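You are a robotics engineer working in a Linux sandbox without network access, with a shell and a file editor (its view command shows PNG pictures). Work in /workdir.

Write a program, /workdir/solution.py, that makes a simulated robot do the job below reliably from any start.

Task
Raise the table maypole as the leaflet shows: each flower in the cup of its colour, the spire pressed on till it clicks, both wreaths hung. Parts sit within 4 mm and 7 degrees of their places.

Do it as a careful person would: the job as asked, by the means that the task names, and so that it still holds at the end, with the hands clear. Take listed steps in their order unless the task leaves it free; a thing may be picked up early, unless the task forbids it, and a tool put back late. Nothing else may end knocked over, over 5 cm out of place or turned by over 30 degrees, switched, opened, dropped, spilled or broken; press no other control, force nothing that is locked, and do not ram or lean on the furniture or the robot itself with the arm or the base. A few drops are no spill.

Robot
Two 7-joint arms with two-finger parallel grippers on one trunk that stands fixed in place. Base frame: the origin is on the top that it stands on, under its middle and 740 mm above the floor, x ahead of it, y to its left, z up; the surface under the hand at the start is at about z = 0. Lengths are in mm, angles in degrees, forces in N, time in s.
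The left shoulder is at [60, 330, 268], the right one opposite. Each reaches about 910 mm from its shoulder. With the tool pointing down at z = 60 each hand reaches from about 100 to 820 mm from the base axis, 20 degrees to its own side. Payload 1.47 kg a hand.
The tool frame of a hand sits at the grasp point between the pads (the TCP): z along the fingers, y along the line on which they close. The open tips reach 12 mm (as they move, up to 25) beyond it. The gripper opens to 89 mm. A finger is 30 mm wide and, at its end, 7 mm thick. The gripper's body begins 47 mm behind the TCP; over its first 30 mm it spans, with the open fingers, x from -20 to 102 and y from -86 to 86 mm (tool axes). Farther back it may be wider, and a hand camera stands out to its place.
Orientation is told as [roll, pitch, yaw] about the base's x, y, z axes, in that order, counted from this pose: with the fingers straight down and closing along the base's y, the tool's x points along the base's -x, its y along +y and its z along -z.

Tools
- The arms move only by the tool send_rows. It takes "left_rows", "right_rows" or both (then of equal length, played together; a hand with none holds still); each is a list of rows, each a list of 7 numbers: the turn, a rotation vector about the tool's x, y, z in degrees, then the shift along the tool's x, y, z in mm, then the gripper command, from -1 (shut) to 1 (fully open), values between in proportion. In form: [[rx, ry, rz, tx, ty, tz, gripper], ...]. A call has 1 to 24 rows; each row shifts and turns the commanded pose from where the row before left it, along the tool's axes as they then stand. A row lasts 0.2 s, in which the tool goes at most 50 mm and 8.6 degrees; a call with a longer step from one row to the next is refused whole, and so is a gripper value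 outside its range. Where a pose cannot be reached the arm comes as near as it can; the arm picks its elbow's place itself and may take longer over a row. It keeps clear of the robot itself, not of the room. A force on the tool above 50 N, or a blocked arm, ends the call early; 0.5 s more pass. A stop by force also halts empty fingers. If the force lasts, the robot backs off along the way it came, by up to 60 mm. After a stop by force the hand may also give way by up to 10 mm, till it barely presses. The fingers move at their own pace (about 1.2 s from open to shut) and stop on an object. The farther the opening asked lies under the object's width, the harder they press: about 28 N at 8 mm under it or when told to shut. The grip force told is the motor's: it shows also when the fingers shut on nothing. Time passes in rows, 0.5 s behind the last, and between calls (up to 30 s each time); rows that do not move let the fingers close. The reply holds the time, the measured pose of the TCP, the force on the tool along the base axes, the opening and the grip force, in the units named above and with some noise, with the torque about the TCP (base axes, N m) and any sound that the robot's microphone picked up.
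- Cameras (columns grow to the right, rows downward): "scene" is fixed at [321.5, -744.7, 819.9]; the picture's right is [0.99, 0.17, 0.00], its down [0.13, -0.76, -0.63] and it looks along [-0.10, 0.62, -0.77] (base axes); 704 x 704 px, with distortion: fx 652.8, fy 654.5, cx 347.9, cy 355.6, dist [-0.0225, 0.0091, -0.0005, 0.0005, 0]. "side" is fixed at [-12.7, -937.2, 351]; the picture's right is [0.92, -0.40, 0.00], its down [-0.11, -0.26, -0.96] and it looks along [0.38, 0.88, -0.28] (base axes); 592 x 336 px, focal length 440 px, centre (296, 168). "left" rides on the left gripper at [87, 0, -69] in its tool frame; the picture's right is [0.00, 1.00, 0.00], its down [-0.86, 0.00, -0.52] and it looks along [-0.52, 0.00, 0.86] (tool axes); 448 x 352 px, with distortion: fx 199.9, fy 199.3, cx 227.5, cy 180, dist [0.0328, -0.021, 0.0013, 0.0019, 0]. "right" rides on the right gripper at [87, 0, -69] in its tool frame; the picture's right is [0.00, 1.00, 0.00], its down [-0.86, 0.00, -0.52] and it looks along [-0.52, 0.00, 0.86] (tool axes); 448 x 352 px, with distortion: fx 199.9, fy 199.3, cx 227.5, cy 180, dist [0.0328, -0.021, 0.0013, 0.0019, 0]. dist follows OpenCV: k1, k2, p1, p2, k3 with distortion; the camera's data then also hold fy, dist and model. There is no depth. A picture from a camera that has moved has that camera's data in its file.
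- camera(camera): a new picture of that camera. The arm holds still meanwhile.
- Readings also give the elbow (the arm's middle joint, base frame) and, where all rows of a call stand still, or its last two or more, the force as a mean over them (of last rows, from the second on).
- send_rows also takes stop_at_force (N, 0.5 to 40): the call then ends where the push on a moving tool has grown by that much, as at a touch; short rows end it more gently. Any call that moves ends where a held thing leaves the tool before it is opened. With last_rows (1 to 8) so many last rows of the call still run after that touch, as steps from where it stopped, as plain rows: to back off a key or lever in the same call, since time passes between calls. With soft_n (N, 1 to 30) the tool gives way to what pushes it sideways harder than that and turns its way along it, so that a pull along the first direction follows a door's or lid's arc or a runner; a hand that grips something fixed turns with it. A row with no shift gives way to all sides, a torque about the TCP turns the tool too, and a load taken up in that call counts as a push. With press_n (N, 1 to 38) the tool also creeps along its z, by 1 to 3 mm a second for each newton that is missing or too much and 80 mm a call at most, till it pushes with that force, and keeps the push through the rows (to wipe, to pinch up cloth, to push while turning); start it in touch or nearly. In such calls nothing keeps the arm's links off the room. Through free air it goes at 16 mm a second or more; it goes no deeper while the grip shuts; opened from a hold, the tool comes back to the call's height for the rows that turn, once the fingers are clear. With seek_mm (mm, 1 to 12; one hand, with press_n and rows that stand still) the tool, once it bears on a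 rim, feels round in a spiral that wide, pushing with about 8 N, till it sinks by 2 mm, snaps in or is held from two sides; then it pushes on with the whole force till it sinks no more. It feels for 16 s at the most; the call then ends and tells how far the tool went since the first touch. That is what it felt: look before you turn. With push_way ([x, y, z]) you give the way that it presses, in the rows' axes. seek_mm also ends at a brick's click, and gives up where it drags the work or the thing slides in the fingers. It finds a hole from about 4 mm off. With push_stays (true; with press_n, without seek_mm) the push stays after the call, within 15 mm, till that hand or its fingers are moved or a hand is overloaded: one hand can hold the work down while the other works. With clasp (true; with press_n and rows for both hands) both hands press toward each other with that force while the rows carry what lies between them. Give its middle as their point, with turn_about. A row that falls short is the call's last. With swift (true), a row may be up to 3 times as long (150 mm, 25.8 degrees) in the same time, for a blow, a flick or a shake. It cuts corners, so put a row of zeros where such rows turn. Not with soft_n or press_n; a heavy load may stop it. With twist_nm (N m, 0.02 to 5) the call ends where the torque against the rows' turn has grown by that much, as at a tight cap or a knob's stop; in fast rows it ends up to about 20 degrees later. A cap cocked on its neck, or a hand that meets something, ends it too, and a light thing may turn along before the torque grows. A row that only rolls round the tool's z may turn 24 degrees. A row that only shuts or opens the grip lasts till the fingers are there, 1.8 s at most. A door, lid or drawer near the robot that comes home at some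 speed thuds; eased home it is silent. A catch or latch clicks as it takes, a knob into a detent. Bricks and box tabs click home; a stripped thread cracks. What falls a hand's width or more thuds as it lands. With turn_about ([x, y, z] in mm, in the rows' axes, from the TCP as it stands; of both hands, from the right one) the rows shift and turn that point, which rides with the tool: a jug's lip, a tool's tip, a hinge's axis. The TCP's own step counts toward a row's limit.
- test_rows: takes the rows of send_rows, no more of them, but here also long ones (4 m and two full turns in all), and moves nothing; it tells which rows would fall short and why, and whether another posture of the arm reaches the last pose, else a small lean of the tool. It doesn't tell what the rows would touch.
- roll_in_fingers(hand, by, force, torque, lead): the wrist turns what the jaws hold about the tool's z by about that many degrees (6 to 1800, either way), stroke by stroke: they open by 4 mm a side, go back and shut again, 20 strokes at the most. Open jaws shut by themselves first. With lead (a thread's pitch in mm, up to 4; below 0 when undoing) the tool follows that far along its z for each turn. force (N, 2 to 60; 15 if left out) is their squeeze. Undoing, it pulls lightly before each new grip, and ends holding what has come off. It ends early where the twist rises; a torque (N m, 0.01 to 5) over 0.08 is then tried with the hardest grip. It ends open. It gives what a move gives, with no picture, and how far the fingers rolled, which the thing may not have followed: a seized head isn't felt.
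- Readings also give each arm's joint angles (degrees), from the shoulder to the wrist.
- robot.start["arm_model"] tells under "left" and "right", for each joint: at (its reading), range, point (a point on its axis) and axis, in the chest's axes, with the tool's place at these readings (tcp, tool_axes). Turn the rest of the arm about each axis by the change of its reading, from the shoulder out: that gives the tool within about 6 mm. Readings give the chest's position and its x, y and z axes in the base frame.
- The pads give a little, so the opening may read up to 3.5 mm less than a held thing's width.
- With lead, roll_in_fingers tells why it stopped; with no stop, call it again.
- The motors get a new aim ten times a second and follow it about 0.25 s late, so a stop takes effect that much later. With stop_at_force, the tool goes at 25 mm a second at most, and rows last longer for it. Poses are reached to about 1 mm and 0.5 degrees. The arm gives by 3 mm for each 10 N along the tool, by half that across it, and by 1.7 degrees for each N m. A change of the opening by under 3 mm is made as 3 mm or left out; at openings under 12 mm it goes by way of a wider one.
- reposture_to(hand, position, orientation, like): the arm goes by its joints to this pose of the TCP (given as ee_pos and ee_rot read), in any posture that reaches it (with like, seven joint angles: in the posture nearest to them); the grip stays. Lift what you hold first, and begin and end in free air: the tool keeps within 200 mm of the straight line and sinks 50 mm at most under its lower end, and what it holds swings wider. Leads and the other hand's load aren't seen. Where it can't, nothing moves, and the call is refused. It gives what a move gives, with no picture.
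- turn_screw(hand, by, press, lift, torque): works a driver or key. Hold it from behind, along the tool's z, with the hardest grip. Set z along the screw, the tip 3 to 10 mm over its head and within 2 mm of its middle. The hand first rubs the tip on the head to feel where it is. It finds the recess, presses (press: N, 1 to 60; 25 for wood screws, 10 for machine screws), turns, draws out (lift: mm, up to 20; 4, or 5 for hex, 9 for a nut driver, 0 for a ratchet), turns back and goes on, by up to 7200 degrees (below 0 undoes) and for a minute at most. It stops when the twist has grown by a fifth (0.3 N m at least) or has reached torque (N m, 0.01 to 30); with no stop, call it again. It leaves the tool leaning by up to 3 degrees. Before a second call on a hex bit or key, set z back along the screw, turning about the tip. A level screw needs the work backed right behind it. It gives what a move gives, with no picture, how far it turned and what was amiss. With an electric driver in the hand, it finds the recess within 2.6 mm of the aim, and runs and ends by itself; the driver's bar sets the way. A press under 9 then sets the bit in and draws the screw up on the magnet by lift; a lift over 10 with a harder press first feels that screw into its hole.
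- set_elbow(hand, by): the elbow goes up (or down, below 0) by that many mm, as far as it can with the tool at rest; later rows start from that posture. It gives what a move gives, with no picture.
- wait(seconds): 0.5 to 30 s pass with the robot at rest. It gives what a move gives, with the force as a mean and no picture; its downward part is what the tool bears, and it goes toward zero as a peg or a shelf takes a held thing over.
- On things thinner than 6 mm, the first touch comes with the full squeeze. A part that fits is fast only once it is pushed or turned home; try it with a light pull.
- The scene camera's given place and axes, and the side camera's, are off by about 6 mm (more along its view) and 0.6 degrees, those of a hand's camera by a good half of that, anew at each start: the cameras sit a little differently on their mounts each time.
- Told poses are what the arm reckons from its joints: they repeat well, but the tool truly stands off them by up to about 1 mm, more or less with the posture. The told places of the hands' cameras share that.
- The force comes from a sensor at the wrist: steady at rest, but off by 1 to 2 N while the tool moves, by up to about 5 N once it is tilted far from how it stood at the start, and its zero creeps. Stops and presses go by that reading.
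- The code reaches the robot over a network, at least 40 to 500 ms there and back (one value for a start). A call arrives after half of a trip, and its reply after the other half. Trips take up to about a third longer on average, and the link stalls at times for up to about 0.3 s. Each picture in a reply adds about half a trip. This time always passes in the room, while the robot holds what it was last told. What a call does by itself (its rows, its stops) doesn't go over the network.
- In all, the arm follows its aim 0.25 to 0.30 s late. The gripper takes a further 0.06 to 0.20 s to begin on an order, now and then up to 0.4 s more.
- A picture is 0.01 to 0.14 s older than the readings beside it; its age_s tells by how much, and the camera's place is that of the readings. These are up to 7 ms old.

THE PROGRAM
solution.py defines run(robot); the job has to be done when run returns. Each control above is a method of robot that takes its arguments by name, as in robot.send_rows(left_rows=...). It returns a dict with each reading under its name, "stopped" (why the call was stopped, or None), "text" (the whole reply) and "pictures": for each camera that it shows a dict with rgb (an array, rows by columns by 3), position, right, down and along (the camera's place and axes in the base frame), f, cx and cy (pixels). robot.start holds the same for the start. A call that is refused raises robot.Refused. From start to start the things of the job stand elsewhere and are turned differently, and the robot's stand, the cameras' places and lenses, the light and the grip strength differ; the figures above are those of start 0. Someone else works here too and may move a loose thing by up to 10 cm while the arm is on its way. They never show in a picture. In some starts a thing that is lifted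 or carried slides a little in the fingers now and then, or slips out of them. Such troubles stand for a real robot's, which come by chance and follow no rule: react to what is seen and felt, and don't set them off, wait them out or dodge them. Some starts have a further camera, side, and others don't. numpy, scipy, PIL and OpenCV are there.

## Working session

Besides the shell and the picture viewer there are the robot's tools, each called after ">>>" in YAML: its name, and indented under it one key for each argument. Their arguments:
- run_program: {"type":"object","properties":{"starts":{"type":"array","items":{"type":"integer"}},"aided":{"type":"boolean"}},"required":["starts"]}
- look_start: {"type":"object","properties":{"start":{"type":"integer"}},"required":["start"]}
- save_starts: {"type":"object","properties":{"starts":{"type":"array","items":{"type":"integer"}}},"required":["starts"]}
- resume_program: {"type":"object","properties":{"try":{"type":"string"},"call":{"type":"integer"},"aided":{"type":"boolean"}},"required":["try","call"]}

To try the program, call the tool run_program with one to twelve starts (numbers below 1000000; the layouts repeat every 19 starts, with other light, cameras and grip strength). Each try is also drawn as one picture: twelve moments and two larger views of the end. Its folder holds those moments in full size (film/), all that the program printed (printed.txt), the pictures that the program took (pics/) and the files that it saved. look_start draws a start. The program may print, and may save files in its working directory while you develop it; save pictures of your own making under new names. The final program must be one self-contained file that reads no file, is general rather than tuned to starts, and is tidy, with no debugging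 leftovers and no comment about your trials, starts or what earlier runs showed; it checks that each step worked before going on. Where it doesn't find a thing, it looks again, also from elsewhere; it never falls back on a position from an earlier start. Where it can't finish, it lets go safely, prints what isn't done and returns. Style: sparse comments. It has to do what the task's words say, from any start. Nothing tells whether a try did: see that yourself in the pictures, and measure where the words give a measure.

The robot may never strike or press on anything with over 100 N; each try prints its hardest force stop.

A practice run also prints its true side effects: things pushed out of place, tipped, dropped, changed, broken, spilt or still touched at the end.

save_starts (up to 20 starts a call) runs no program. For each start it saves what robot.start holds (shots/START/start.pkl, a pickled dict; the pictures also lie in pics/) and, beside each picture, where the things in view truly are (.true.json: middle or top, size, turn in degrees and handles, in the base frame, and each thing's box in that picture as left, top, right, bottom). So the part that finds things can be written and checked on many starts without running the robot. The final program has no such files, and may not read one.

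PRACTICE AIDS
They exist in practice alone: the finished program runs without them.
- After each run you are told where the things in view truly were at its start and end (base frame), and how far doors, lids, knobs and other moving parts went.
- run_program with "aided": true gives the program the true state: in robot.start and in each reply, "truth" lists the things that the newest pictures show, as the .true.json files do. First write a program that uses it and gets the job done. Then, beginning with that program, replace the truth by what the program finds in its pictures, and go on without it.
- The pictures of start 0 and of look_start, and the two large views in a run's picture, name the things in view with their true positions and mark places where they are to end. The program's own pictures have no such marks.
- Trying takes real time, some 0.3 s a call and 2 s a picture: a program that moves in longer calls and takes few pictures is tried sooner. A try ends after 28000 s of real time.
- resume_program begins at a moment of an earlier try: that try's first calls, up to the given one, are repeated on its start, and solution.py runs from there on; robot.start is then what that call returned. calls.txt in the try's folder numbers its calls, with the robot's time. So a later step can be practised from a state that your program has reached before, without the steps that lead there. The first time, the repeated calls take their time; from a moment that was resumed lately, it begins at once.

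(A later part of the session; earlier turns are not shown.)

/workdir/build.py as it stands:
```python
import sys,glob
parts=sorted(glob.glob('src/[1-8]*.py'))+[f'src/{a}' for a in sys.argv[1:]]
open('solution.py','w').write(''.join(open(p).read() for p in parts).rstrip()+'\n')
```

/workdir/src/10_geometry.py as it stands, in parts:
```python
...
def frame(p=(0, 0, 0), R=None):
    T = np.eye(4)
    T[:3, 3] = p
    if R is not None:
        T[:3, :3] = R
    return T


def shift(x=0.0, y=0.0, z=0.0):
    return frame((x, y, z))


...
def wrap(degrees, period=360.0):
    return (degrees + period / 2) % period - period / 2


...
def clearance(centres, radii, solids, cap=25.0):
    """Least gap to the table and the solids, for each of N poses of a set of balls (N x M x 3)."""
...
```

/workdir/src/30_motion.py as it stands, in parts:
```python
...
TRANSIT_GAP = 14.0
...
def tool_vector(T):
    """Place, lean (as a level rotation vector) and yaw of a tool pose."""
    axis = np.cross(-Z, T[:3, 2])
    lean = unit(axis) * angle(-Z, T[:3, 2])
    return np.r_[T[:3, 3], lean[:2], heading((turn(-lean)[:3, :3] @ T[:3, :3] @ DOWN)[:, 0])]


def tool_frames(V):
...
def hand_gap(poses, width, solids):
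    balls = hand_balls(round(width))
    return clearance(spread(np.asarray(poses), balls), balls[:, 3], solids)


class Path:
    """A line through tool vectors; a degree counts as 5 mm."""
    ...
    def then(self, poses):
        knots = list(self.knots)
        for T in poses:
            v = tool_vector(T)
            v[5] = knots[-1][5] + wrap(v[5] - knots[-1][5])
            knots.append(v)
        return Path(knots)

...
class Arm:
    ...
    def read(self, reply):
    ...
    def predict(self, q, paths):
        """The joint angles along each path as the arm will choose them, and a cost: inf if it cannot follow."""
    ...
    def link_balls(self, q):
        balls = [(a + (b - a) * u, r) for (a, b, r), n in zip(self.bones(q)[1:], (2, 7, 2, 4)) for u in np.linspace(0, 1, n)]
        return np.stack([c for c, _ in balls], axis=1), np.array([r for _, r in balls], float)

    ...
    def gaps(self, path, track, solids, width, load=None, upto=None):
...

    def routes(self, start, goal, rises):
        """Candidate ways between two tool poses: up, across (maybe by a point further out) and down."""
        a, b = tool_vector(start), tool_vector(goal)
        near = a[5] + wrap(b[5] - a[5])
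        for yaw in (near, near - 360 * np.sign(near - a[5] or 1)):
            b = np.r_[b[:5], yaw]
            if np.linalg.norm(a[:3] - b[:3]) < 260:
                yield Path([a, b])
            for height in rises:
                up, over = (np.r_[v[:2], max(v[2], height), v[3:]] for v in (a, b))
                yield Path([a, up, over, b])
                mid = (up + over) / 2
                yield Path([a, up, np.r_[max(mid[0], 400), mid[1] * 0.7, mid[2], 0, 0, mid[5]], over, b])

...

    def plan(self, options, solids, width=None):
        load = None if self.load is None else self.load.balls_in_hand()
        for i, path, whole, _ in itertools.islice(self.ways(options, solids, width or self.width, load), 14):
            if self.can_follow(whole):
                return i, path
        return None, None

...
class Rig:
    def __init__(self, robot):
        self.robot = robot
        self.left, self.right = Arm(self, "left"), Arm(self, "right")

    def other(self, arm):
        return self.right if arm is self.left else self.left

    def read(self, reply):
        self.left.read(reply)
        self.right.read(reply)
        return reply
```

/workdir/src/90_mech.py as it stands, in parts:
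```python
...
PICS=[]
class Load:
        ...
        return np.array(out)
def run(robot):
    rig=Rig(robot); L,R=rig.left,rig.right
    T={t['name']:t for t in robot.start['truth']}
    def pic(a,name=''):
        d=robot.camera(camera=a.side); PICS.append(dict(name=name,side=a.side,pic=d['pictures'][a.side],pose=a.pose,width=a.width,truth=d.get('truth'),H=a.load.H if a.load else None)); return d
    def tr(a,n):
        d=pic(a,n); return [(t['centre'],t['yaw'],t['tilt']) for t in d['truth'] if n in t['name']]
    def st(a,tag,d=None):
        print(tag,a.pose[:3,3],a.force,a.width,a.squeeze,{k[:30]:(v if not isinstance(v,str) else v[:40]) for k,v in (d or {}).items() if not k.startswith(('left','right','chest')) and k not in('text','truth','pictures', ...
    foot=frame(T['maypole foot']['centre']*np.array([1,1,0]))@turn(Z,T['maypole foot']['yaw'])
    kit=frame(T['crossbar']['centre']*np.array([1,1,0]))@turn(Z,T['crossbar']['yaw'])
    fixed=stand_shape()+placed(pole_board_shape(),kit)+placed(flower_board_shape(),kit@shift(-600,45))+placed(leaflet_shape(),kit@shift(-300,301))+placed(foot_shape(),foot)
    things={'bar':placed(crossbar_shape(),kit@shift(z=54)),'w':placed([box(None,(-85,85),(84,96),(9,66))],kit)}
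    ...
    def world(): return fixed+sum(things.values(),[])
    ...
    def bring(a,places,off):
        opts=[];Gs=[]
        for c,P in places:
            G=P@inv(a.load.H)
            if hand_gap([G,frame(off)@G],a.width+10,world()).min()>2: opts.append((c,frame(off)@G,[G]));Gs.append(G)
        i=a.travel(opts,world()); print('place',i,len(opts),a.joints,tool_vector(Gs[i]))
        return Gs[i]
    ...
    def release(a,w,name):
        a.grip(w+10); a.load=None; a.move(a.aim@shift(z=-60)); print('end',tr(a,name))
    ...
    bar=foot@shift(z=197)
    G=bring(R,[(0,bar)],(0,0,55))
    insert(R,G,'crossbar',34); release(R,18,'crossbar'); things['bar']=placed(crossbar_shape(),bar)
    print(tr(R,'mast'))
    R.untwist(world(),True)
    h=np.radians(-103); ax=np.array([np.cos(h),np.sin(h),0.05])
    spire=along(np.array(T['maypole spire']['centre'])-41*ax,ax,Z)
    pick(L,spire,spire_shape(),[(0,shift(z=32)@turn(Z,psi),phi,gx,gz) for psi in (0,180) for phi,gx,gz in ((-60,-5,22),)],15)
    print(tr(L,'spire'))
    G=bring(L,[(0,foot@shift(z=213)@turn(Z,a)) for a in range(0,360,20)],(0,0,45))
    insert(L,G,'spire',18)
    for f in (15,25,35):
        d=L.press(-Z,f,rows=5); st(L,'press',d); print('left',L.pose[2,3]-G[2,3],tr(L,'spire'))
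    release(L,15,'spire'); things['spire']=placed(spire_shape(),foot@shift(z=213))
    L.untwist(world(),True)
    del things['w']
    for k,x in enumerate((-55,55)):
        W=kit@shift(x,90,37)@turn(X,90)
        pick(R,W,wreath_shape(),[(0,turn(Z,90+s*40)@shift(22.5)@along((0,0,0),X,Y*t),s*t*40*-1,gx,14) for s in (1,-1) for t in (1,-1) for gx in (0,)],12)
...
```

View /workdir/start0/pics/000_scene.png

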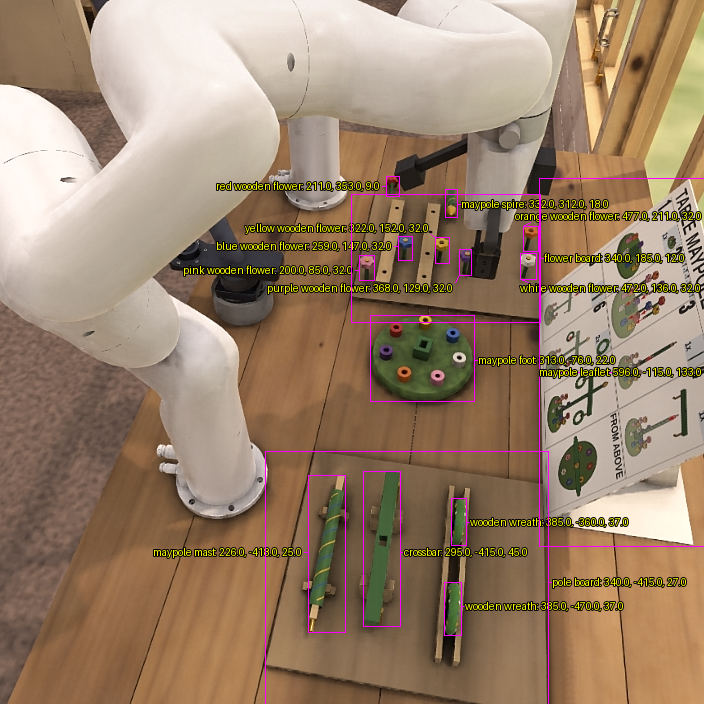

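```bash
cd /workdir && python3 - <<'E'
s=open('src/30_motion.py').read()
a=s.index("    def routes(self"); b=s.index("    def plan(self")
new='''    def routes(self, start, goal, detours):
        """Candidate ways between two tool poses: up, across and down, or else by points picked at random."""
        a, b = tool_vector(start), tool_vector(goal)
        near = a[5] + wrap(b[5] - a[5])
        for yaw in (near, near - 360 * np.sign(near - a[5] or 1)):
            b = np.r_[b[:5], yaw]
            for _ in range(detours):
                yield Path([a, self.detour(a, b), self.detour(b, a), b])
            if detours:
                continue
            if np.linalg.norm(a[:3] - b[:3]) < 260:
                yield Path([a, b])
            for height in (140, 220, 310):
                up, over = (np.r_[v[:2], max(v[2], height), v[3:]] for v in (a, b))
                yield Path([a, up, over, b])
                mid = (up + over) / 2
                yield Path([a, up, np.r_[max(mid[0], 400), mid[1] * 0.7, mid[2], 0, 0, mid[5]], over, b])

    def detour(self, a, b):
        dice = self.rig.dice
        back = -tool_frames(a)[:3, 2] * dice.uniform(0, 120)
        place = a[:3] + back + np.r_[dice.normal(0, 1, 2) * dice.uniform(0, 110), dice.uniform(0, 220)]
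        place[2] = min(place[2], max(a[2], 380))
        return np.r_[place, a[3:5] * dice.uniform(0, 1), a[5] + (b[5] - a[5]) * dice.uniform(0, 0.5)]

    def ways(self, options, solids, width, load=None, start=None, rounds=3):
        """Yields (index, path, path with the option's further poses, cost) for clear ways, the cheapest first.

        An option is (cost, pose to travel to, poses that are to follow in straight lines)."""
        pose, joints = start or (self.aim, self.joints)
        solids = solids + self.rig.other(self).solids()
        for k in range(rounds if options else 0):
            found = [(i, p, p.then(after)) for i, (_, goal, after) in enumerate(options)
                     for p in self.routes(pose, goal, k and max(3, 80 // len(options)))]
            tracks, costs = self.predict(joints, [whole for _, _, whole in found])
            costs = costs + [options[i][0] for i, _, _ in found]
            for n in np.argsort(costs)[:min(300, np.isfinite(costs).sum())]:
                i, path, whole = found[n]
                if clearance(*self.link_balls(tracks[n]), solids).min() < 2:
                    continue
                s, gap = self.gaps(whole, tracks[n], solids, width, load, path.length)
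                needed = np.minimum(TRANSIT_GAP, np.minimum(gap[0] + 0.12 * s, gap[-1] + 0.12 * (s[-1] - s)) - 1.5)
                if gap[-1] > 1 and np.all(gap >= needed):
                    yield i, path, whole, costs[n]

'''
s=s[:a]+new+s[b:]
s=s.replace("        self.robot = robot\n        self.left,","        self.robot, self.dice = robot, np.random.default_rng(0)\n        self.left,")
open('src/30_motion.py','w').write(s)
E
python3 build.py 90_mech.py && python3 -c "import solution"; nproc; free -g
```

```text
2
               total        used        free      shared  buff/cache   available
Mem:               3           0           3           0           0           3
Swap:              0           0           0
```

>>> run_program:
  starts: [7]
  aided: true

```text
start 7: the program crashed; ended at 104 s after 79 calls; force stops 0; side effects: none; picture: runs/009_start7/film.png
truly, at the start (base frame, mm): maypole foot middle [365.0, -73.0, 22.0], turned 57.0 degrees; white wooden flower middle [479.0, 168.0, 32.0], turned -128.0 degrees; blue wooden flower middle [322.0, 187.0, 32.0], turned 116.0 degrees; yellow wooden flower middle [382.0, 201.0, 32.0], turned -133.0 degrees; red wooden flower middle [216.0, 228.0, 23.0], turned -143.0 degrees; purple wooden flower middle [406.0, 140.0, 32.0], turned 165.0 degrees; orange wooden flower middle [440.0, 275.0, 32.0], turned 95.0 degrees; pink wooden flower middle [203.0, 317.0, 23.0], turned -98.0 degrees; maypole mast middle [277.0, -385.0, 25.0], turned 180.0 degrees; crossbar middle [346.0, -382.0, 45.0], turned -90.0 degrees; wooden wreath middle [436.0, -327.0, 37.0], turned -90.0 degrees; wooden wreath middle [436.0, -437.0, 37.0], turned -90.0 degrees; maypole spire middle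 [488.0, 233.0, 19.0], turned 74.0 degrees; flower board middle [391.0, 218.0, 12.0], turned -90.0 degrees; maypole leaflet middle [648.0, -82.0, 133.0], turned -90.0 degrees; pole board middle [391.0, -382.0, 27.0], turned -90.0 degrees
truly, at the end (base frame, mm): maypole foot middle [365.0, -73.0, 22.0], turned 57.0 degrees; white wooden flower middle [479.0, 168.0, 32.0], turned -128.0 degrees; blue wooden flower middle [322.0, 187.0, 32.0], turned 116.0 degrees; yellow wooden flower middle [382.0, 201.0, 32.0], turned -133.0 degrees; red wooden flower middle [216.0, 228.0, 23.0], turned -143.0 degrees; purple wooden flower middle [406.0, 140.0, 32.0], turned 165.0 degrees; orange wooden flower middle [440.0, 275.0, 32.0], turned 95.0 degrees; pink wooden flower middle [203.0, 317.0, 23.0], turned -98.0 degrees; maypole mast middle [365.0, -73.0, 124.0], turned -123.0 degrees; crossbar middle [364.0, -73.0, 187.0], turned 56.0 degrees; wooden wreath middle [437.0, -327.0, 38.0], turned -90.0 degrees; wooden wreath middle [436.0, -437.0, 37.0], turned -90.0 degrees; maypole spire middle [365.0, -72.0, 253.0], turned 56.0 degrees; maypole leaflet middle [648.0, -82.0, 133.0], turned -90.0 degrees; pole board middle [391.0, -382.0, 27.0], turned -90.0 degrees; flower board middle [391.0, 218.0, 12.0], turned -90.0 degrees
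bears again, or is held from'}
left 0.9000000000000625 [([363.0, -73.0, 124.0], -126.0, 1)]
end [([365.0, -73.0, 124.0], -126.0, 0)]
gap 0 24.0; gap 0 24.0; grip 0 [  9.7 -28.7 -21.3 160.4 -13.4  47.6 -90.2]
shut [ 346.  -382.    75.8] [0.1 0.1 0. ] 18.0 28.1 {}
up [ 345.9 -382.   146.2] [-0.1  0.  -0.5] 18.0 27.6 {}
[([346.0, -382.0, 115.0], -90.0, 0)]
place 0 1 [-19.1 -25.4  50.5 124.1  20.   73.8 145.5] [365.  -73.  218.8  -0.2   0.   57.1]
pre [364.9 -73.2 252.4] [ 0.   0.  -0.5] 18.0 28.6 {}
[([366.0, -74.0, 221.0], 57.0, 0)]
feel [365.8 -73.  217.8] [-0.1  0.1  2.4] 18.0 27.8 {}
left -0.9999999999999716 [([366.0, -74.0, 187.0], 57.0, 0)]
end [([365.0, -74.0, 187.0], 57.0, 0)]
[([365.0, -74.0, 124.0], -125.0, 0)]
gap -60 -159.2; gap -60 2.7; grip 0 [-85.3 -34.7 106.6 131.5   9.3  43.   93.2]
shut [489.2 236.3  41. ] [ 0.1 -0.3  0.3] 14.7 27.8 {}
up [488.9 236.1 110.5] [ 0.2 -0.6 -0.2] 14.7 27.4 {}
[([488.0, 232.0, 88.0], 33.0, 87)]
place 0 18 [-46.6  20.4  81.8 117.2  44.7  65.8  70.3] [ 377.4  -54.7  251.7  -50.3   32.6 -122.8]
pre [377.6 -55.1 269.8] [ 0.5 -0.5 -0.2] 14.7 28.0 {}
[([365.0, -74.0, 273.0], 55.0, 2)]
feel [378.6 -54.7 251.4] [ 0.5 -0.1  1.4] 14.7 28.0 {}
left -0.26883165375002704 [([366.0, -74.0, 255.0], 54.0, 1)]
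press [380.1 -55.8 249.5] [ 0.4  0.1 11.7] 14.7 27.7 {'time': 96.6, 'heard': 'snap'}
left -2.1688316537500327 [([368.0, -75.0, 253.0], 55.0, 1)]
press [381.3 -56.3 244.7] [ 0.7  0.  19.7] 14.7 27.8 {'time': 98.2}
left -6.968831653750044 [([368.0, -78.0, 253.0], 55.0, 1)]
press [382.6 -56.5 236.6] [ 0.8  0.6 26.4] 14.4 27.5 {'time': 99.9}
left -15.068831653750038 [([367.0, -82.0, 253.0], 55.0, 2)]
Traceback (most recent call last):
  File "solution.py", line 643, in run
    release(L,15,'spire'); things['spire']=placed(spire_shape(),foot@shift(z=213))
    ~~~~~~~^^^^^^^^^^^^^^
  File "solution.py", line 619, in release
    a.grip(w+10); a.load=None; a.move(a.aim@shift(z=-60)); print('end',tr(a,name))
                               ~~~~~~^^^^^^^^^^^^^^^^^^^^
  File "solution.py", line 444, in move
    self.follow(self.line(*poses), size)
    ~~~~~~~~~~~^^^^^^^^^^^^^^^^^^^^^^^^^
  File "solution.py", line 438, in follow
    raise Trouble(f"the {self.side} arm fell short")
<run_path>.Trouble: the left arm fell short
```

View /workdir/runs/009_start7/film.png

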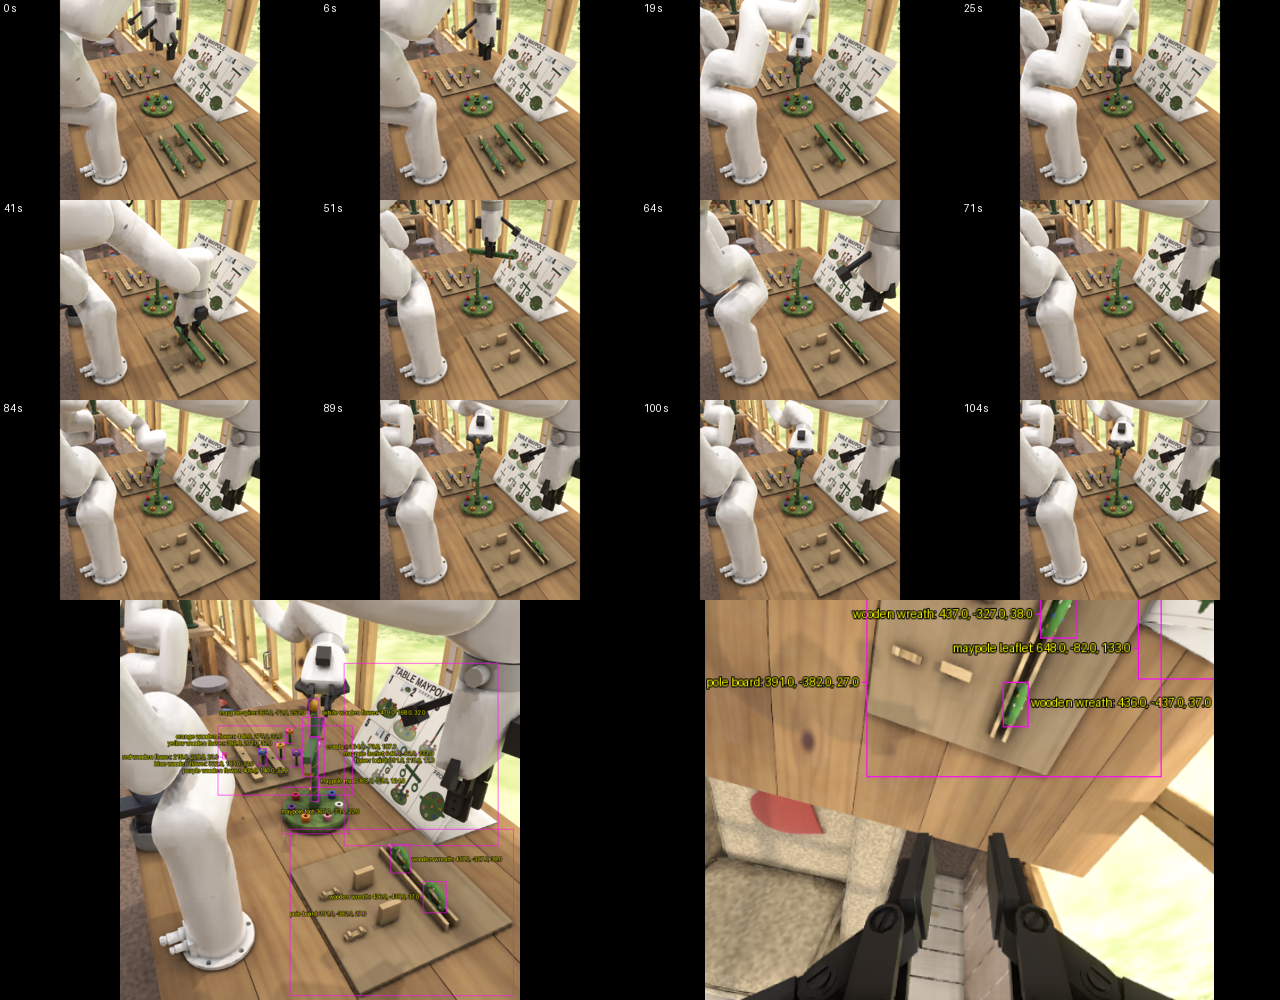

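```bash
cd /workdir && cat runs/009_start7/printed.txt | cut -c1-260; tail -12 runs/009_start7/calls.txt | cut -c1-300; ls runs/009_start7 runs/009_start7/pics | head -80; cat dev.py mont.py calib.py
```

```text
[ -24.1  -22.9   -3.2  124.2   -1.2   78.5 -137. ]
gap -55 -145.4; gap -55 4.1; grip 0 [  19.8  -33.6  -64.8  161.6   -2.2   56.3 -123.2]
shut [ 277.  -391.8   41.7] [-1.6 -1.2  1. ] 15.9 28.0 {}
up [ 277.9 -391.6  112.5] [-0.9 -1.4  0.6] 15.9 27.8 {}
[([278.0, -385.0, 96.0], -180.0, 90)]
place 0 2 [ 41.3  37.9   7.9  75.4 -12.6 121.3  -8.2] [ 374.1  -59.   130.3  -46.    29.8 -123.2]
pre [373.8 -58.4 158.6] [-0.4  1.8 -1.1] 15.9 27.8 {}
[([366.0, -73.0, 151.0], -129.0, 0)]
feel [373.8 -58.9 151.9] [-0.6  2.   0. ] 15.9 28.2 {}
left 21.60000000000008 [([366.0, -73.0, 144.0], -129.0, 0)]
seek [370.8 -58.4 131.2] [-1.6  2.4  4.8] 15.9 28.3 {'time': 32.3, 'the right tool went since the ': [-3.0, 0.4, -20.5], 'stopped in row 2 (right hand)': 'it sank and bears again, or is held from'}
left 0.9000000000000625 [([363.0, -73.0, 124.0], -126.0, 1)]
end [([365.0, -73.0, 124.0], -126.0, 0)]
gap 0 24.0; gap 0 24.0; grip 0 [  9.7 -28.7 -21.3 160.4 -13.4  47.6 -90.2]
shut [ 346.  -382.    75.8] [0.1 0.1 0. ] 18.0 28.1 {}
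up [ 345.9 -382.   146.2] [-0.1  0.  -0.5] 18.0 27.6 {}
[([346.0, -382.0, 115.0], -90.0, 0)]
place 0 1 [-19.1 -25.4  50.5 124.1  20.   73.8 145.5] [365.  -73.  218.8  -0.2   0.   57.1]
pre [364.9 -73.2 252.4] [ 0.   0.  -0.5] 18.0 28.6 {}
[([366.0, -74.0, 221.0], 57.0, 0)]
feel [365.8 -73.  217.8] [-0.1  0.1  2.4] 18.0 27.8 {}
left -0.9999999999999716 [([366.0, -74.0, 187.0], 57.0, 0)]
end [([365.0, -74.0, 187.0], 57.0, 0)]
[([365.0, -74.0, 124.0], -125.0, 0)]
gap -60 -159.2; gap -60 2.7; grip 0 [-85.3 -34.7 106.6 131.5   9.3  43.   93.2]
shut [489.2 236.3  41. ] [ 0.1 -0.3  0.3] 14.7 27.8 {}
up [488.9 236.1 110.5] [ 0.2 -0.6 -0.2] 14.7 27.4 {}
[([488.0, 232.0, 88.0], 33.0, 87)]
place 0 18 [-46.6  20.4  81.8 117.2  44.7  65.8  70.3] [ 377.4  -54.7  251.7  -50.3   32.6 -122.8]
pre [377.6 -55.1 269.8] [ 0.5 -0.5 -0.2] 14.7 28.0 {}
[([365.0, -74.0, 273.0], 55.0, 2)]
feel [378.6 -54.7 251.4] [ 0.5 -0.1  1.4] 14.7 28.0 {}
left -0.26883165375002704 [([366.0, -74.0, 255.0], 54.0, 1)]
press [380.1 -55.8 249.5] [ 0.4  0.1 11.7] 14.7 27.7 {'time': 96.6, 'heard': 'snap'}
left -2.1688316537500327 [([368.0, -75.0, 253.0], 55.0, 1)]
press [381.3 -56.3 244.7] [ 0.7  0.  19.7] 14.7 27.8 {'time': 98.2}
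left -6.968831653750044 [([368.0, -78.0, 253.0], 55.0, 1)]
press [382.6 -56.5 236.6] [ 0.8  0.6 26.4] 14.4 27.5 {'time': 99.9}
left -15.068831653750038 [([367.0, -82.0, 253.0], 55.0, 2)]
Traceback (most recent call last):
  File "solution.py", line 643, in run
    release(L,15,'spire'); things['spire']=placed(spire_shape(),foot@shift(z=213))
    ~~~~~~~^^^^^^^^^^^^^^
  File "solution.py", line 619, in release
    a.grip(w+10); a.load=None; a.move(a.aim@shift(z=-60)); print('end',tr(a,name))
                               ~~~~~~^^^^^^^^^^^^^^^^^^^^
  File "solution.py", line 444, in move
    self.follow(self.line(*poses), size)
    ~~~~~~~~~~~^^^^^^^^^^^^^^^^^^^^^^^^^
  File "solution.py", line 438, in follow
    raise Trouble(f"the {self.side} arm fell short")
<run_path>.Trouble: the left arm fell short
68 92.4 s send_rows
69 92.5 s camera
70 94.9 s send_rows
71 95.0 s camera
72 96.6 s send_rows
73 96.6 s camera
74 98.2 s send_rows
75 98.3 s camera
76 99.9 s send_rows
77 99.9 s camera
78 102.2 s send_rows
79 103.6 s send_rows
runs/009_start7:
calls.txt
film
film.png
pics
printed.txt
solution.py

runs/009_start7/pics:
000_left.json
000_left.png
000_right.json
000_right.png
000_scene.json
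000_scene.png
000_side.json
000_side.png
008_right.json
008_right.png
011_right.json
011_right.png
013_right.json
013_right.png
015_right.json
015_right.png
023_right.json
023_right.png
026_right.json
026_right.png
029_right.json
029_right.png
032_right.json
032_right.png
037_right.json
037_right.png
039_right.json
039_right.png
041_right.json
041_right.png
043_right.json
043_right.png
049_right.json
049_right.png
052_right.json
052_right.png
055_right.json
055_right.png
056_right.json
056_right.png
067_left.json
067_left.png
070_left.json
070_left.png
073_left.json
073_left.png
075_left.json
075_left.png
082_left.json
082_left.png
085_left.json
085_left.png
087_left.json
087_left.png
089_left.json
089_left.png
091_left.json
091_left.png
import numpy as np, cv2, pickle
from scipy.spatial.transform import Rotation as Rot
from scipy.optimize import least_squares
np.set_printoptions(precision=2,suppress=True,linewidth=160)
class C:
    def __init__(s,p,cal=np.zeros(7)):
        s.rgb=p['rgb']; R=np.array([p['right'],p['down'],p['along']]).T
        u,_,v=np.linalg.svd(R);R=u@v
        s.p=np.array(p['position'])+R@cal[:3]; s.R=R@Rot.from_rotvec(np.radians(cal[3:6])).as_matrix()
        k=1+(cal[6]/100 if len(cal)>6 else 0)
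        s.K=np.array([[p['f']*k,0,p['cx']],[0,p.get('fy',p['f'])*k,p['cy']],[0,0,1]]); s.D=np.array(p.get('dist',np.zeros(5)),float)
    def proj(s,P):
        P=np.asarray(P,float);X=(P.reshape(-1,3)-s.p)@s.R
        x=X[:,0]/X[:,2];y=X[:,1]/X[:,2];r=x*x+y*y;k1,k2,p1,p2,k3=s.D
        f=1+k1*r+k2*r*r
        u=x*f+2*p1*x*y+p2*(r+2*x*x);v=y*f+p1*(r+2*y*y)+2*p2*x*y
        return np.stack([u*s.K[0,0]+s.K[0,2],v*s.K[1,1]+s.K[1,2]],-1).reshape(P.shape[:-1]+(2,))
    def ortho(s,o,a,b,ra,rb,res):
        A=np.arange(ra[0],ra[1],res);B=np.arange(rb[0],rb[1],res)
        P=np.array(o,float)+A[None,:,None]*np.array(a,float)+B[:,None,None]*np.array(b,float)
        uv=s.proj(P).astype(np.float32)
        return cv2.remap(s.rgb,uv[...,0],uv[...,1],cv2.INTER_CUBIC)
def grid(im,ra,rb,res,step=5,lab=10):
    im=im.copy()
    for v in np.arange(np.ceil(ra[0]/step)*step,ra[1],step):
        x=int(round((v-ra[0])/res)); 
        for w in np.arange(np.ceil(rb[0]/step)*step,rb[1],step):
            y=int(round((w-rb[0])/res)); cv2.circle(im,(x,y),1,(255,0,0) if v==0 or w==0 else (0,255,255),-1)
        if v%lab==0: cv2.putText(im,str(int(v)),(x-8,10),0,0.35,(255,255,255),1)
    for w in np.arange(np.ceil(rb[0]/lab)*lab,rb[1],lab):
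        cv2.putText(im,str(int(w)),(0,int(round((w-rb[0])/res))+3),0,0.35,(255,255,255),1)
    return im
def tile(ims,cols):
    h=max(i.shape[0] for i in ims);w=max(i.shape[1] for i in ims)
    M=np.zeros((h*((len(ims)+cols-1)//cols),w*cols,3),np.uint8)
    for k,i in enumerate(ims): M[(k//cols)*h:(k//cols)*h+i.shape[0],(k%cols)*w:(k%cols)*w+i.shape[1]]=i
    return M
def show(im,f='v/a.png'): cv2.imwrite(f,np.ascontiguousarray(im[...,::-1]))
import sys
from PIL import Image, ImageDraw
out=sys.argv[1]; cols=int(sys.argv[2]); sc=float(sys.argv[3]); fs=sys.argv[4:]
ims=[Image.open(f).convert('RGB') for f in fs]
ims=[i.resize((int(i.width*sc),int(i.height*sc)),Image.LANCZOS) for i in ims]
w=max(i.width for i in ims);h=max(i.height for i in ims)
M=Image.new('RGB',(w*cols,h*((len(ims)+cols-1)//cols)))
for k,i in enumerate(ims):
    ImageDraw.Draw(i).text((2,2),fs[k].split('/')[-1],fill=(255,255,0))
    M.paste(i,((k%cols)*w,(k//cols)*h))
M.save(out)
from dev import *
def cups(x):
    a=np.radians(x[2]-90+np.arange(7)*360/7)
    return np.stack([x[0]+x[3]*np.cos(a),x[1]+x[3]*np.sin(a),np.full(7,x[4])],1)
def calib(P,x):
  x=np.array(list(x)+[58,34.5]);cal=np.zeros(7)
  for it in range(3):
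    obs=[]
    for p in P:
        c=C(p,cal);o=[]
        for q in cups(x):
            im=c.ortho(q,[1,0,0],[0,1,0],(-16,16.01),(-16,16.01),0.25).astype(float).max(2)
            yy,xx=np.mgrid[-40:41,-40:41]*0.25; r=np.hypot(xx,yy)
            k=np.clip((r-4)*2,-1,1)*(r<7.5);k[r<7.5]-=k[r<7.5].mean()
            m=cv2.matchTemplate(im.astype(np.float32),k.astype(np.float32),cv2.TM_CCOEFF_NORMED)
            j,i=np.unravel_index(m.argmax(),m.shape)
            o.append(list(c.proj(q+[(i-24)*.25,(j-24)*.25,0]))+[m.max()])
        obs.append(o)
    obs=np.array(obs)
    def res(z):
        r=[((C(p,z[5:]).proj(cups(z[:5]))-o[:,:2])*(o[:,2:]>0.6)).ravel() for p,o in zip(P,obs)]
        return np.concatenate(r+[z[5:]/[30,30,30,3,3,3,1]])
    s=least_squares(res,np.r_[x,cal],loss='soft_l1',f_scale=0.5);x=s.x[:5];cal=s.x[5:]
  print(x,cal,np.sqrt(np.mean(s.fun**2)),(obs[...,2]>0.6).mean())
  return x,cal
```

```bash
cd /workdir && P=runs/009_start7/pics; python3 mont.py v/a.png 4 1 $P/013_right.png $P/023_right.png $P/032_right.png $P/037_right.png $P/041_right.png $P/049_right.png $P/052_right.png $P/056_right.png $P/067_left.png $P/073_left.png $P/082_left.png $P/091_left.png
```

```text
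(no output)
```

View /workdir/v/a.png

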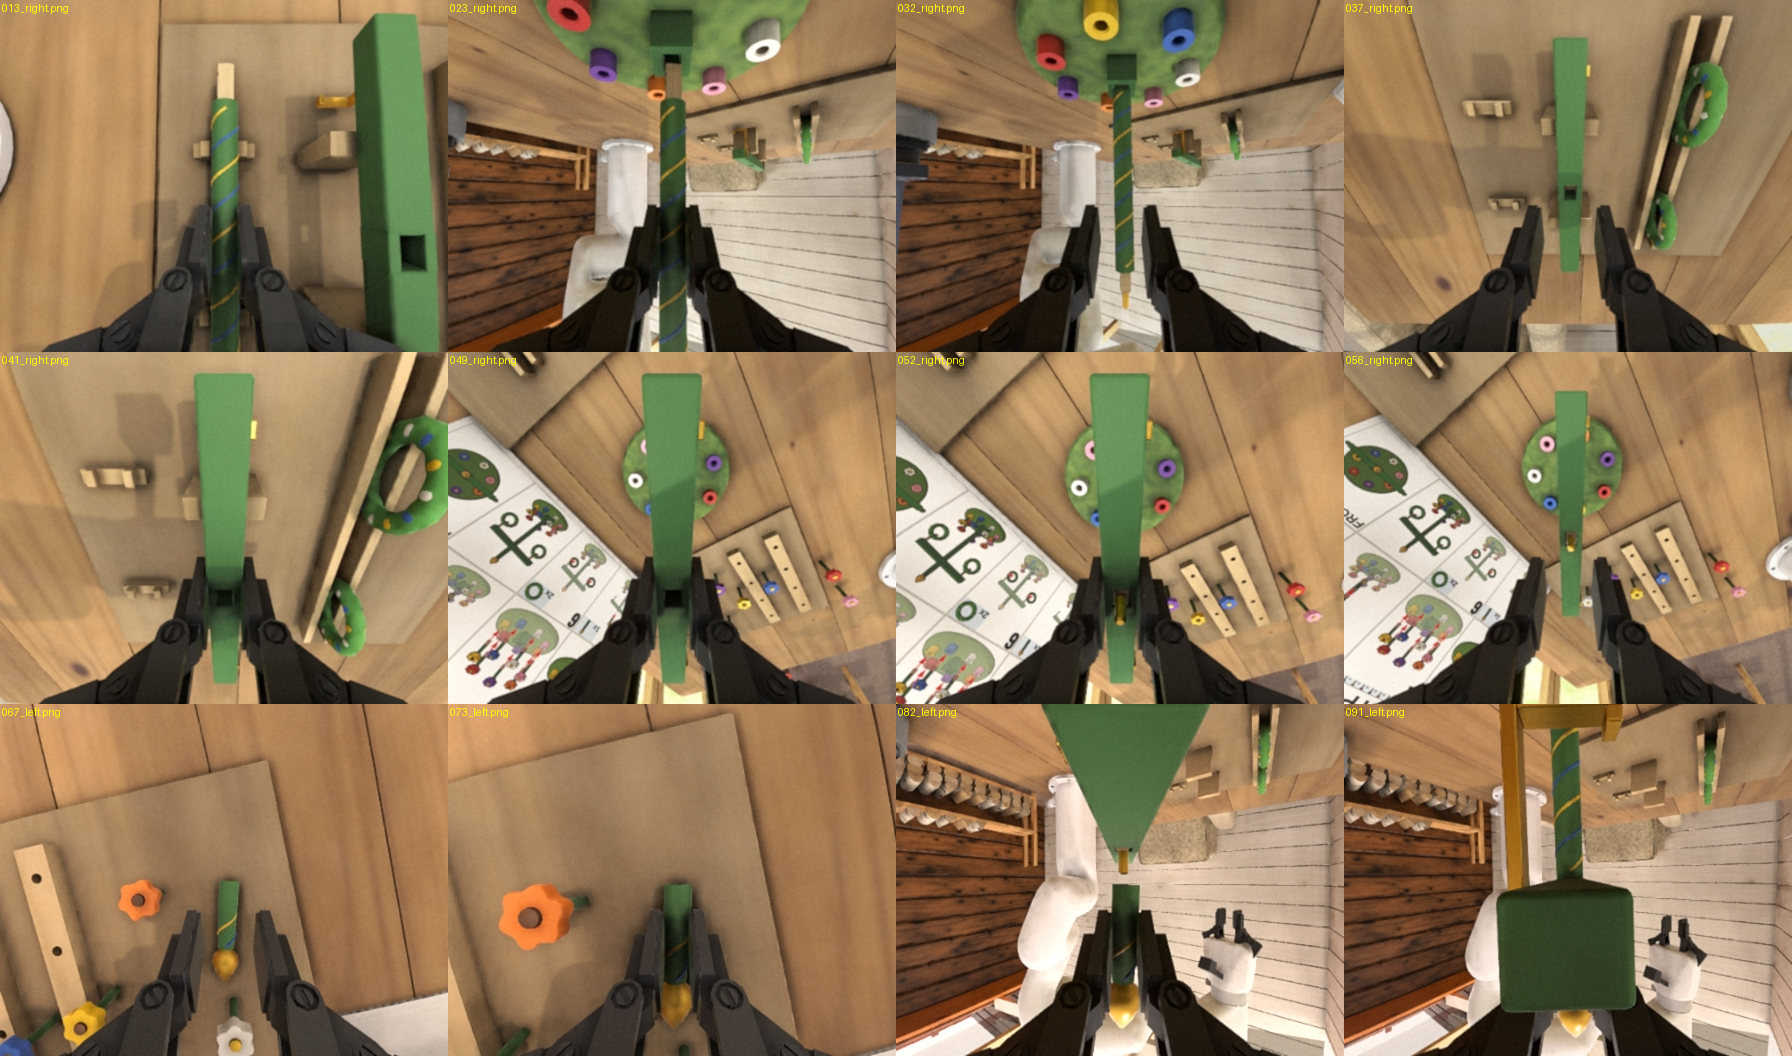

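```bash
cd /workdir && python3 - <<'E'
s=open('src/90_mech.py').read()
s=s.replace("""            if hand_gap([G,frame(off)@G],a.width+10,world()).min()>2: opts.append((c,frame(off)@G,[G]));Gs.append(G)""",
"""            gap=hand_gap([G,frame(off)@G,shift(z=-15)@G],a.width+10,world()).min()
            if gap>2: opts.append((c+10*max(0,20-gap),frame(off)@G,[G]));Gs.append(G)""")
s=s.replace("""tr(L,'spire'))
    release(L""","""tr(L,'spire'))
        if 'heard' in d: break
    release(L""")
s=s.replace("def run(robot):\n","def run(robot):\n    try: run2(robot)\n    finally: pickle.dump(dict(pics=PICS),open('data.pkl','wb'))\ndef run2(robot):\n")
open('src/90_mech.py','w').write(s)
E
python3 build.py 90_mech.py && python3 -c "import solution"
```

```text
(no output)
```

>>> run_program:
  starts: [7]
  aided: true

```text
start 7: the program crashed; ended at 135 s after 82 calls; force stops 0; side effects: none; picture: runs/010_start7/film.png
truly, at the start (base frame, mm): maypole foot middle [365.0, -73.0, 22.0], turned 57.0 degrees; white wooden flower middle [479.0, 168.0, 32.0], turned -128.0 degrees; blue wooden flower middle [322.0, 187.0, 32.0], turned 116.0 degrees; yellow wooden flower middle [382.0, 201.0, 32.0], turned -133.0 degrees; red wooden flower middle [216.0, 228.0, 23.0], turned -143.0 degrees; purple wooden flower middle [406.0, 140.0, 32.0], turned 165.0 degrees; orange wooden flower middle [440.0, 275.0, 32.0], turned 95.0 degrees; pink wooden flower middle [203.0, 317.0, 23.0], turned -98.0 degrees; maypole mast middle [277.0, -385.0, 25.0], turned 180.0 degrees; crossbar middle [346.0, -382.0, 45.0], turned -90.0 degrees; wooden wreath middle [436.0, -327.0, 37.0], turned -90.0 degrees; wooden wreath middle [436.0, -437.0, 37.0],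 turned -90.0 degrees; maypole spire middle [488.0, 233.0, 19.0], turned 74.0 degrees; flower board middle [391.0, 218.0, 12.0], turned -90.0 degrees; maypole leaflet middle [648.0, -82.0, 133.0], turned -90.0 degrees; pole board middle [391.0, -382.0, 27.0], turned -90.0 degrees
truly, at the end (base frame, mm): maypole foot middle [365.0, -74.0, 22.0], turned 57.0 degrees; white wooden flower middle [479.0, 168.0, 32.0], turned -128.0 degrees; blue wooden flower middle [322.0, 187.0, 32.0], turned 116.0 degrees; yellow wooden flower middle [382.0, 201.0, 32.0], turned -133.0 degrees; red wooden flower middle [216.0, 228.0, 23.0], turned -143.0 degrees; purple wooden flower middle [406.0, 140.0, 32.0], turned 165.0 degrees; orange wooden flower middle [440.0, 275.0, 32.0], turned 95.0 degrees; pink wooden flower middle [203.0, 317.0, 23.0], turned -98.0 degrees; maypole mast middle [371.0, -72.0, 124.0], turned -123.0 degrees; crossbar middle [237.0, -5.0, 15.0], turned 59.0 degrees; wooden wreath middle [436.0, -327.0, 37.0], turned -90.0 degrees; wooden wreath middle [436.0, -437.0, 37.0], turned -90.0 degrees; maypole spire middle [389.0, -54.0, 258.0], turned 32.0 degrees; maypole leaflet middle [648.0, -82.0, 133.0], turned -90.0 degrees; pole board middle [391.0, -382.0, 27.0], turned -90.0 degrees; flower board middle [391.0, 218.0, 12.0], turned -90.0 degrees
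-73.2 219.2   0.1   0.1  57. ]
pre [365.  -73.7 253.2] [ 0.2 -0.1 -0.5] 18.0 27.7 {}
[([365.0, -74.0, 221.0], 57.0, 0)]
feel [365.2 -73.1 248.3] [0.  0.  0.2] 18.0 28.1 {}
left 29.100000000000023 [([366.0, -74.0, 217.0], 57.0, 0)]
seek [364.1 -77.7 248. ] [ 0.1 -0.1  7.4] 18.0 27.7 {'time': 73.2, 'the right tool went since the ': [-2.2, -4.9, -0.1]}
left 28.80000000000001 [([365.0, -78.0, 216.0], 57.0, 1)]
end [([237.0, -5.0, 15.0], 59.0, 104)]
[([369.0, -76.0, 124.0], -123.0, 3)]
gap -60 -159.2; gap -60 2.7; grip 0 [-85.2 -34.6 106.5 131.6   9.3  43.2  92.9]
shut [489.  236.5  39.8] [-0.1 -0.4 -0. ] 14.7 27.9 {}
up [488.6 236.8 110. ] [ 0.1 -0.4  0.1] 14.7 27.8 {}
[([487.0, 233.0, 89.0], 84.0, 87)]
place 0 2 [-46.3  21.5  82.2 117.   43.5  65.4  70.8] [ 376.6  -55.5  251.5  -50.2   32.9 -123.2]
pre [376.3 -55.5 269.5] [ 0.7 -0.1 -0.5] 14.7 28.2 {}
[([364.0, -73.0, 273.0], 57.0, 2)]
feel [376.9 -55.7 263.4] [ 0.6 -0.1  0.7] 14.7 28.4 {}
left 11.940790284478226 [([365.0, -73.0, 267.0], 57.0, 3)]
seek [381.6 -58.9 262.9] [0.5 0.2 7.7] 14.7 27.9 {'time': 125.6, 'the left tool went since the f': [4.4, -2.8, -0.1]}
left 11.440790284478226 [([370.0, -76.0, 266.0], 57.0, 3)]
press [382.2 -60.4 262.6] [-0.4  0.7 13.7] 14.7 28.4 {'time': 127.2}
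left 11.140790284478271 [([370.0, -78.0, 266.0], 57.0, 3)]
press [383.4 -59.2 254.9] [ 0.4  1.4 16.7] 15.3 28.2 {'time': 128.9}
left 3.440790284478254 [([375.0, -72.0, 259.0], 56.0, 33)]
press [386.6 -56.1 233.7] [ 2.7  3.5 15.2] 15.3 28.2 {'time': 130.6}
left -17.759209715521763 [([379.0, -67.0, 246.0], 18.0, 53)]
Traceback (most recent call last):
  File "solution.py", line 579, in run
    try: run2(robot)
         ~~~~^^^^^^^
  File "solution.py", line 648, in run2
    release(L,15,'spire'); things['spire']=placed(spire_shape(),foot@shift(z=213))
    ~~~~~~~^^^^^^^^^^^^^^
  File "solution.py", line 623, in release
    a.grip(w+10); a.load=None; a.move(a.aim@shift(z=-60)); print('end',tr(a,name))
                               ~~~~~~^^^^^^^^^^^^^^^^^^^^
  File "solution.py", line 444, in move
    self.follow(self.line(*poses), size)
    ~~~~~~~~~~~^^^^^^^^^^^^^^^^^^^^^^^^^
  File "solution.py", line 438, in follow
    raise Trouble(f"the {self.side} arm fell short")
<run_path>.Trouble: the left arm fell short
```

```bash
cd /workdir && head -22 runs/010_start7/printed.txt | cut -c1-260; ls runs/010_start7/pics | grep png | tr '\n' ' '
```

```text
[ -24.4  -22.8   -2.9  124.1   -1.3   78.6 -136.8]
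gap -55 -145.4; gap -55 4.1; grip 0 [  19.2  -34.1  -64.4  161.9   -2.3   56.2 -123. ]
shut [ 276.6 -391.5   41.7] [-1.4 -1.4  0.8] 15.9 27.6 {}
up [ 277.2 -391.6  111.8] [-1.3 -1.3  0.4] 15.9 28.3 {}
[([277.0, -385.0, 95.0], -178.0, 90)]
place 0 2 [ 41.3  37.9   8.2  75.5 -12.9 121.2  -8. ] [ 373.8  -58.8  130.   -46.2   29.6 -122.8]
pre [373.9 -58.9 158.3] [-0.2  1.9 -1.2] 15.9 28.0 {}
[([366.0, -73.0, 151.0], -129.0, 1)]
feel [373.8 -58.5 152. ] [-0.8  1.8 -0.4] 15.9 27.7 {}
left 22.00000000000003 [([366.0, -73.0, 144.0], -129.0, 0)]
seek [373.9 -59.6 130.6] [-2.   2.3  4.8] 15.9 28.4 {'time': 29.8, 'the right tool went since the ': [-0.5, -1.3, -21.3], 'stopped in row 2 (right hand)': 'it sank and bears again, or is held from'}
left 0.6000000000000227 [([366.0, -74.0, 124.0], -126.0, 1)]
end [([367.0, -75.0, 124.0], -125.0, 2)]
gap 0 24.0; gap 0 24.0; grip 0 [  8.8 -28.7 -20.4 160.6 -13.   47.3 -90.3]
shut [ 345.8 -381.9   76.2] [ 0.1 -0.  -0.1] 18.0 28.1 {}
up [ 346.3 -382.2  146.3] [ 0.  -0.1 -0.7] 18.0 28.3 {}
[([347.0, -382.0, 115.0], -90.0, 0)]
place 0 1 [-20.  -26.1  50.9 124.3  21.1  74.  144.7] [365.1 -73.2 219.2   0.1   0.1  57. ]
pre [365.  -73.7 253.2] [ 0.2 -0.1 -0.5] 18.0 27.7 {}
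[([365.0, -74.0, 221.0], 57.0, 0)]
feel [365.2 -73.1 248.3] [0.  0.  0.2] 18.0 28.1 {}
left 29.100000000000023 [([366.0, -74.0, 217.0], 57.0, 0)]
000_left.png 000_right.png 000_scene.png 000_side.png 008_right.png 012_right.png 014_right.png 016_right.png 021_right.png 023_right.png 026_right.png 029_right.png 034_right.png 038_right.png 040_right.png 043_right.png 049_right.png 052_right.png 055_right.png 058_right.png 059_right.png 070_left.png 072_left.png 074_left.png 077_left.png 084_left.png 086_left.png 089_left.png 091_left.png 093_left.png 095_left.png 
```

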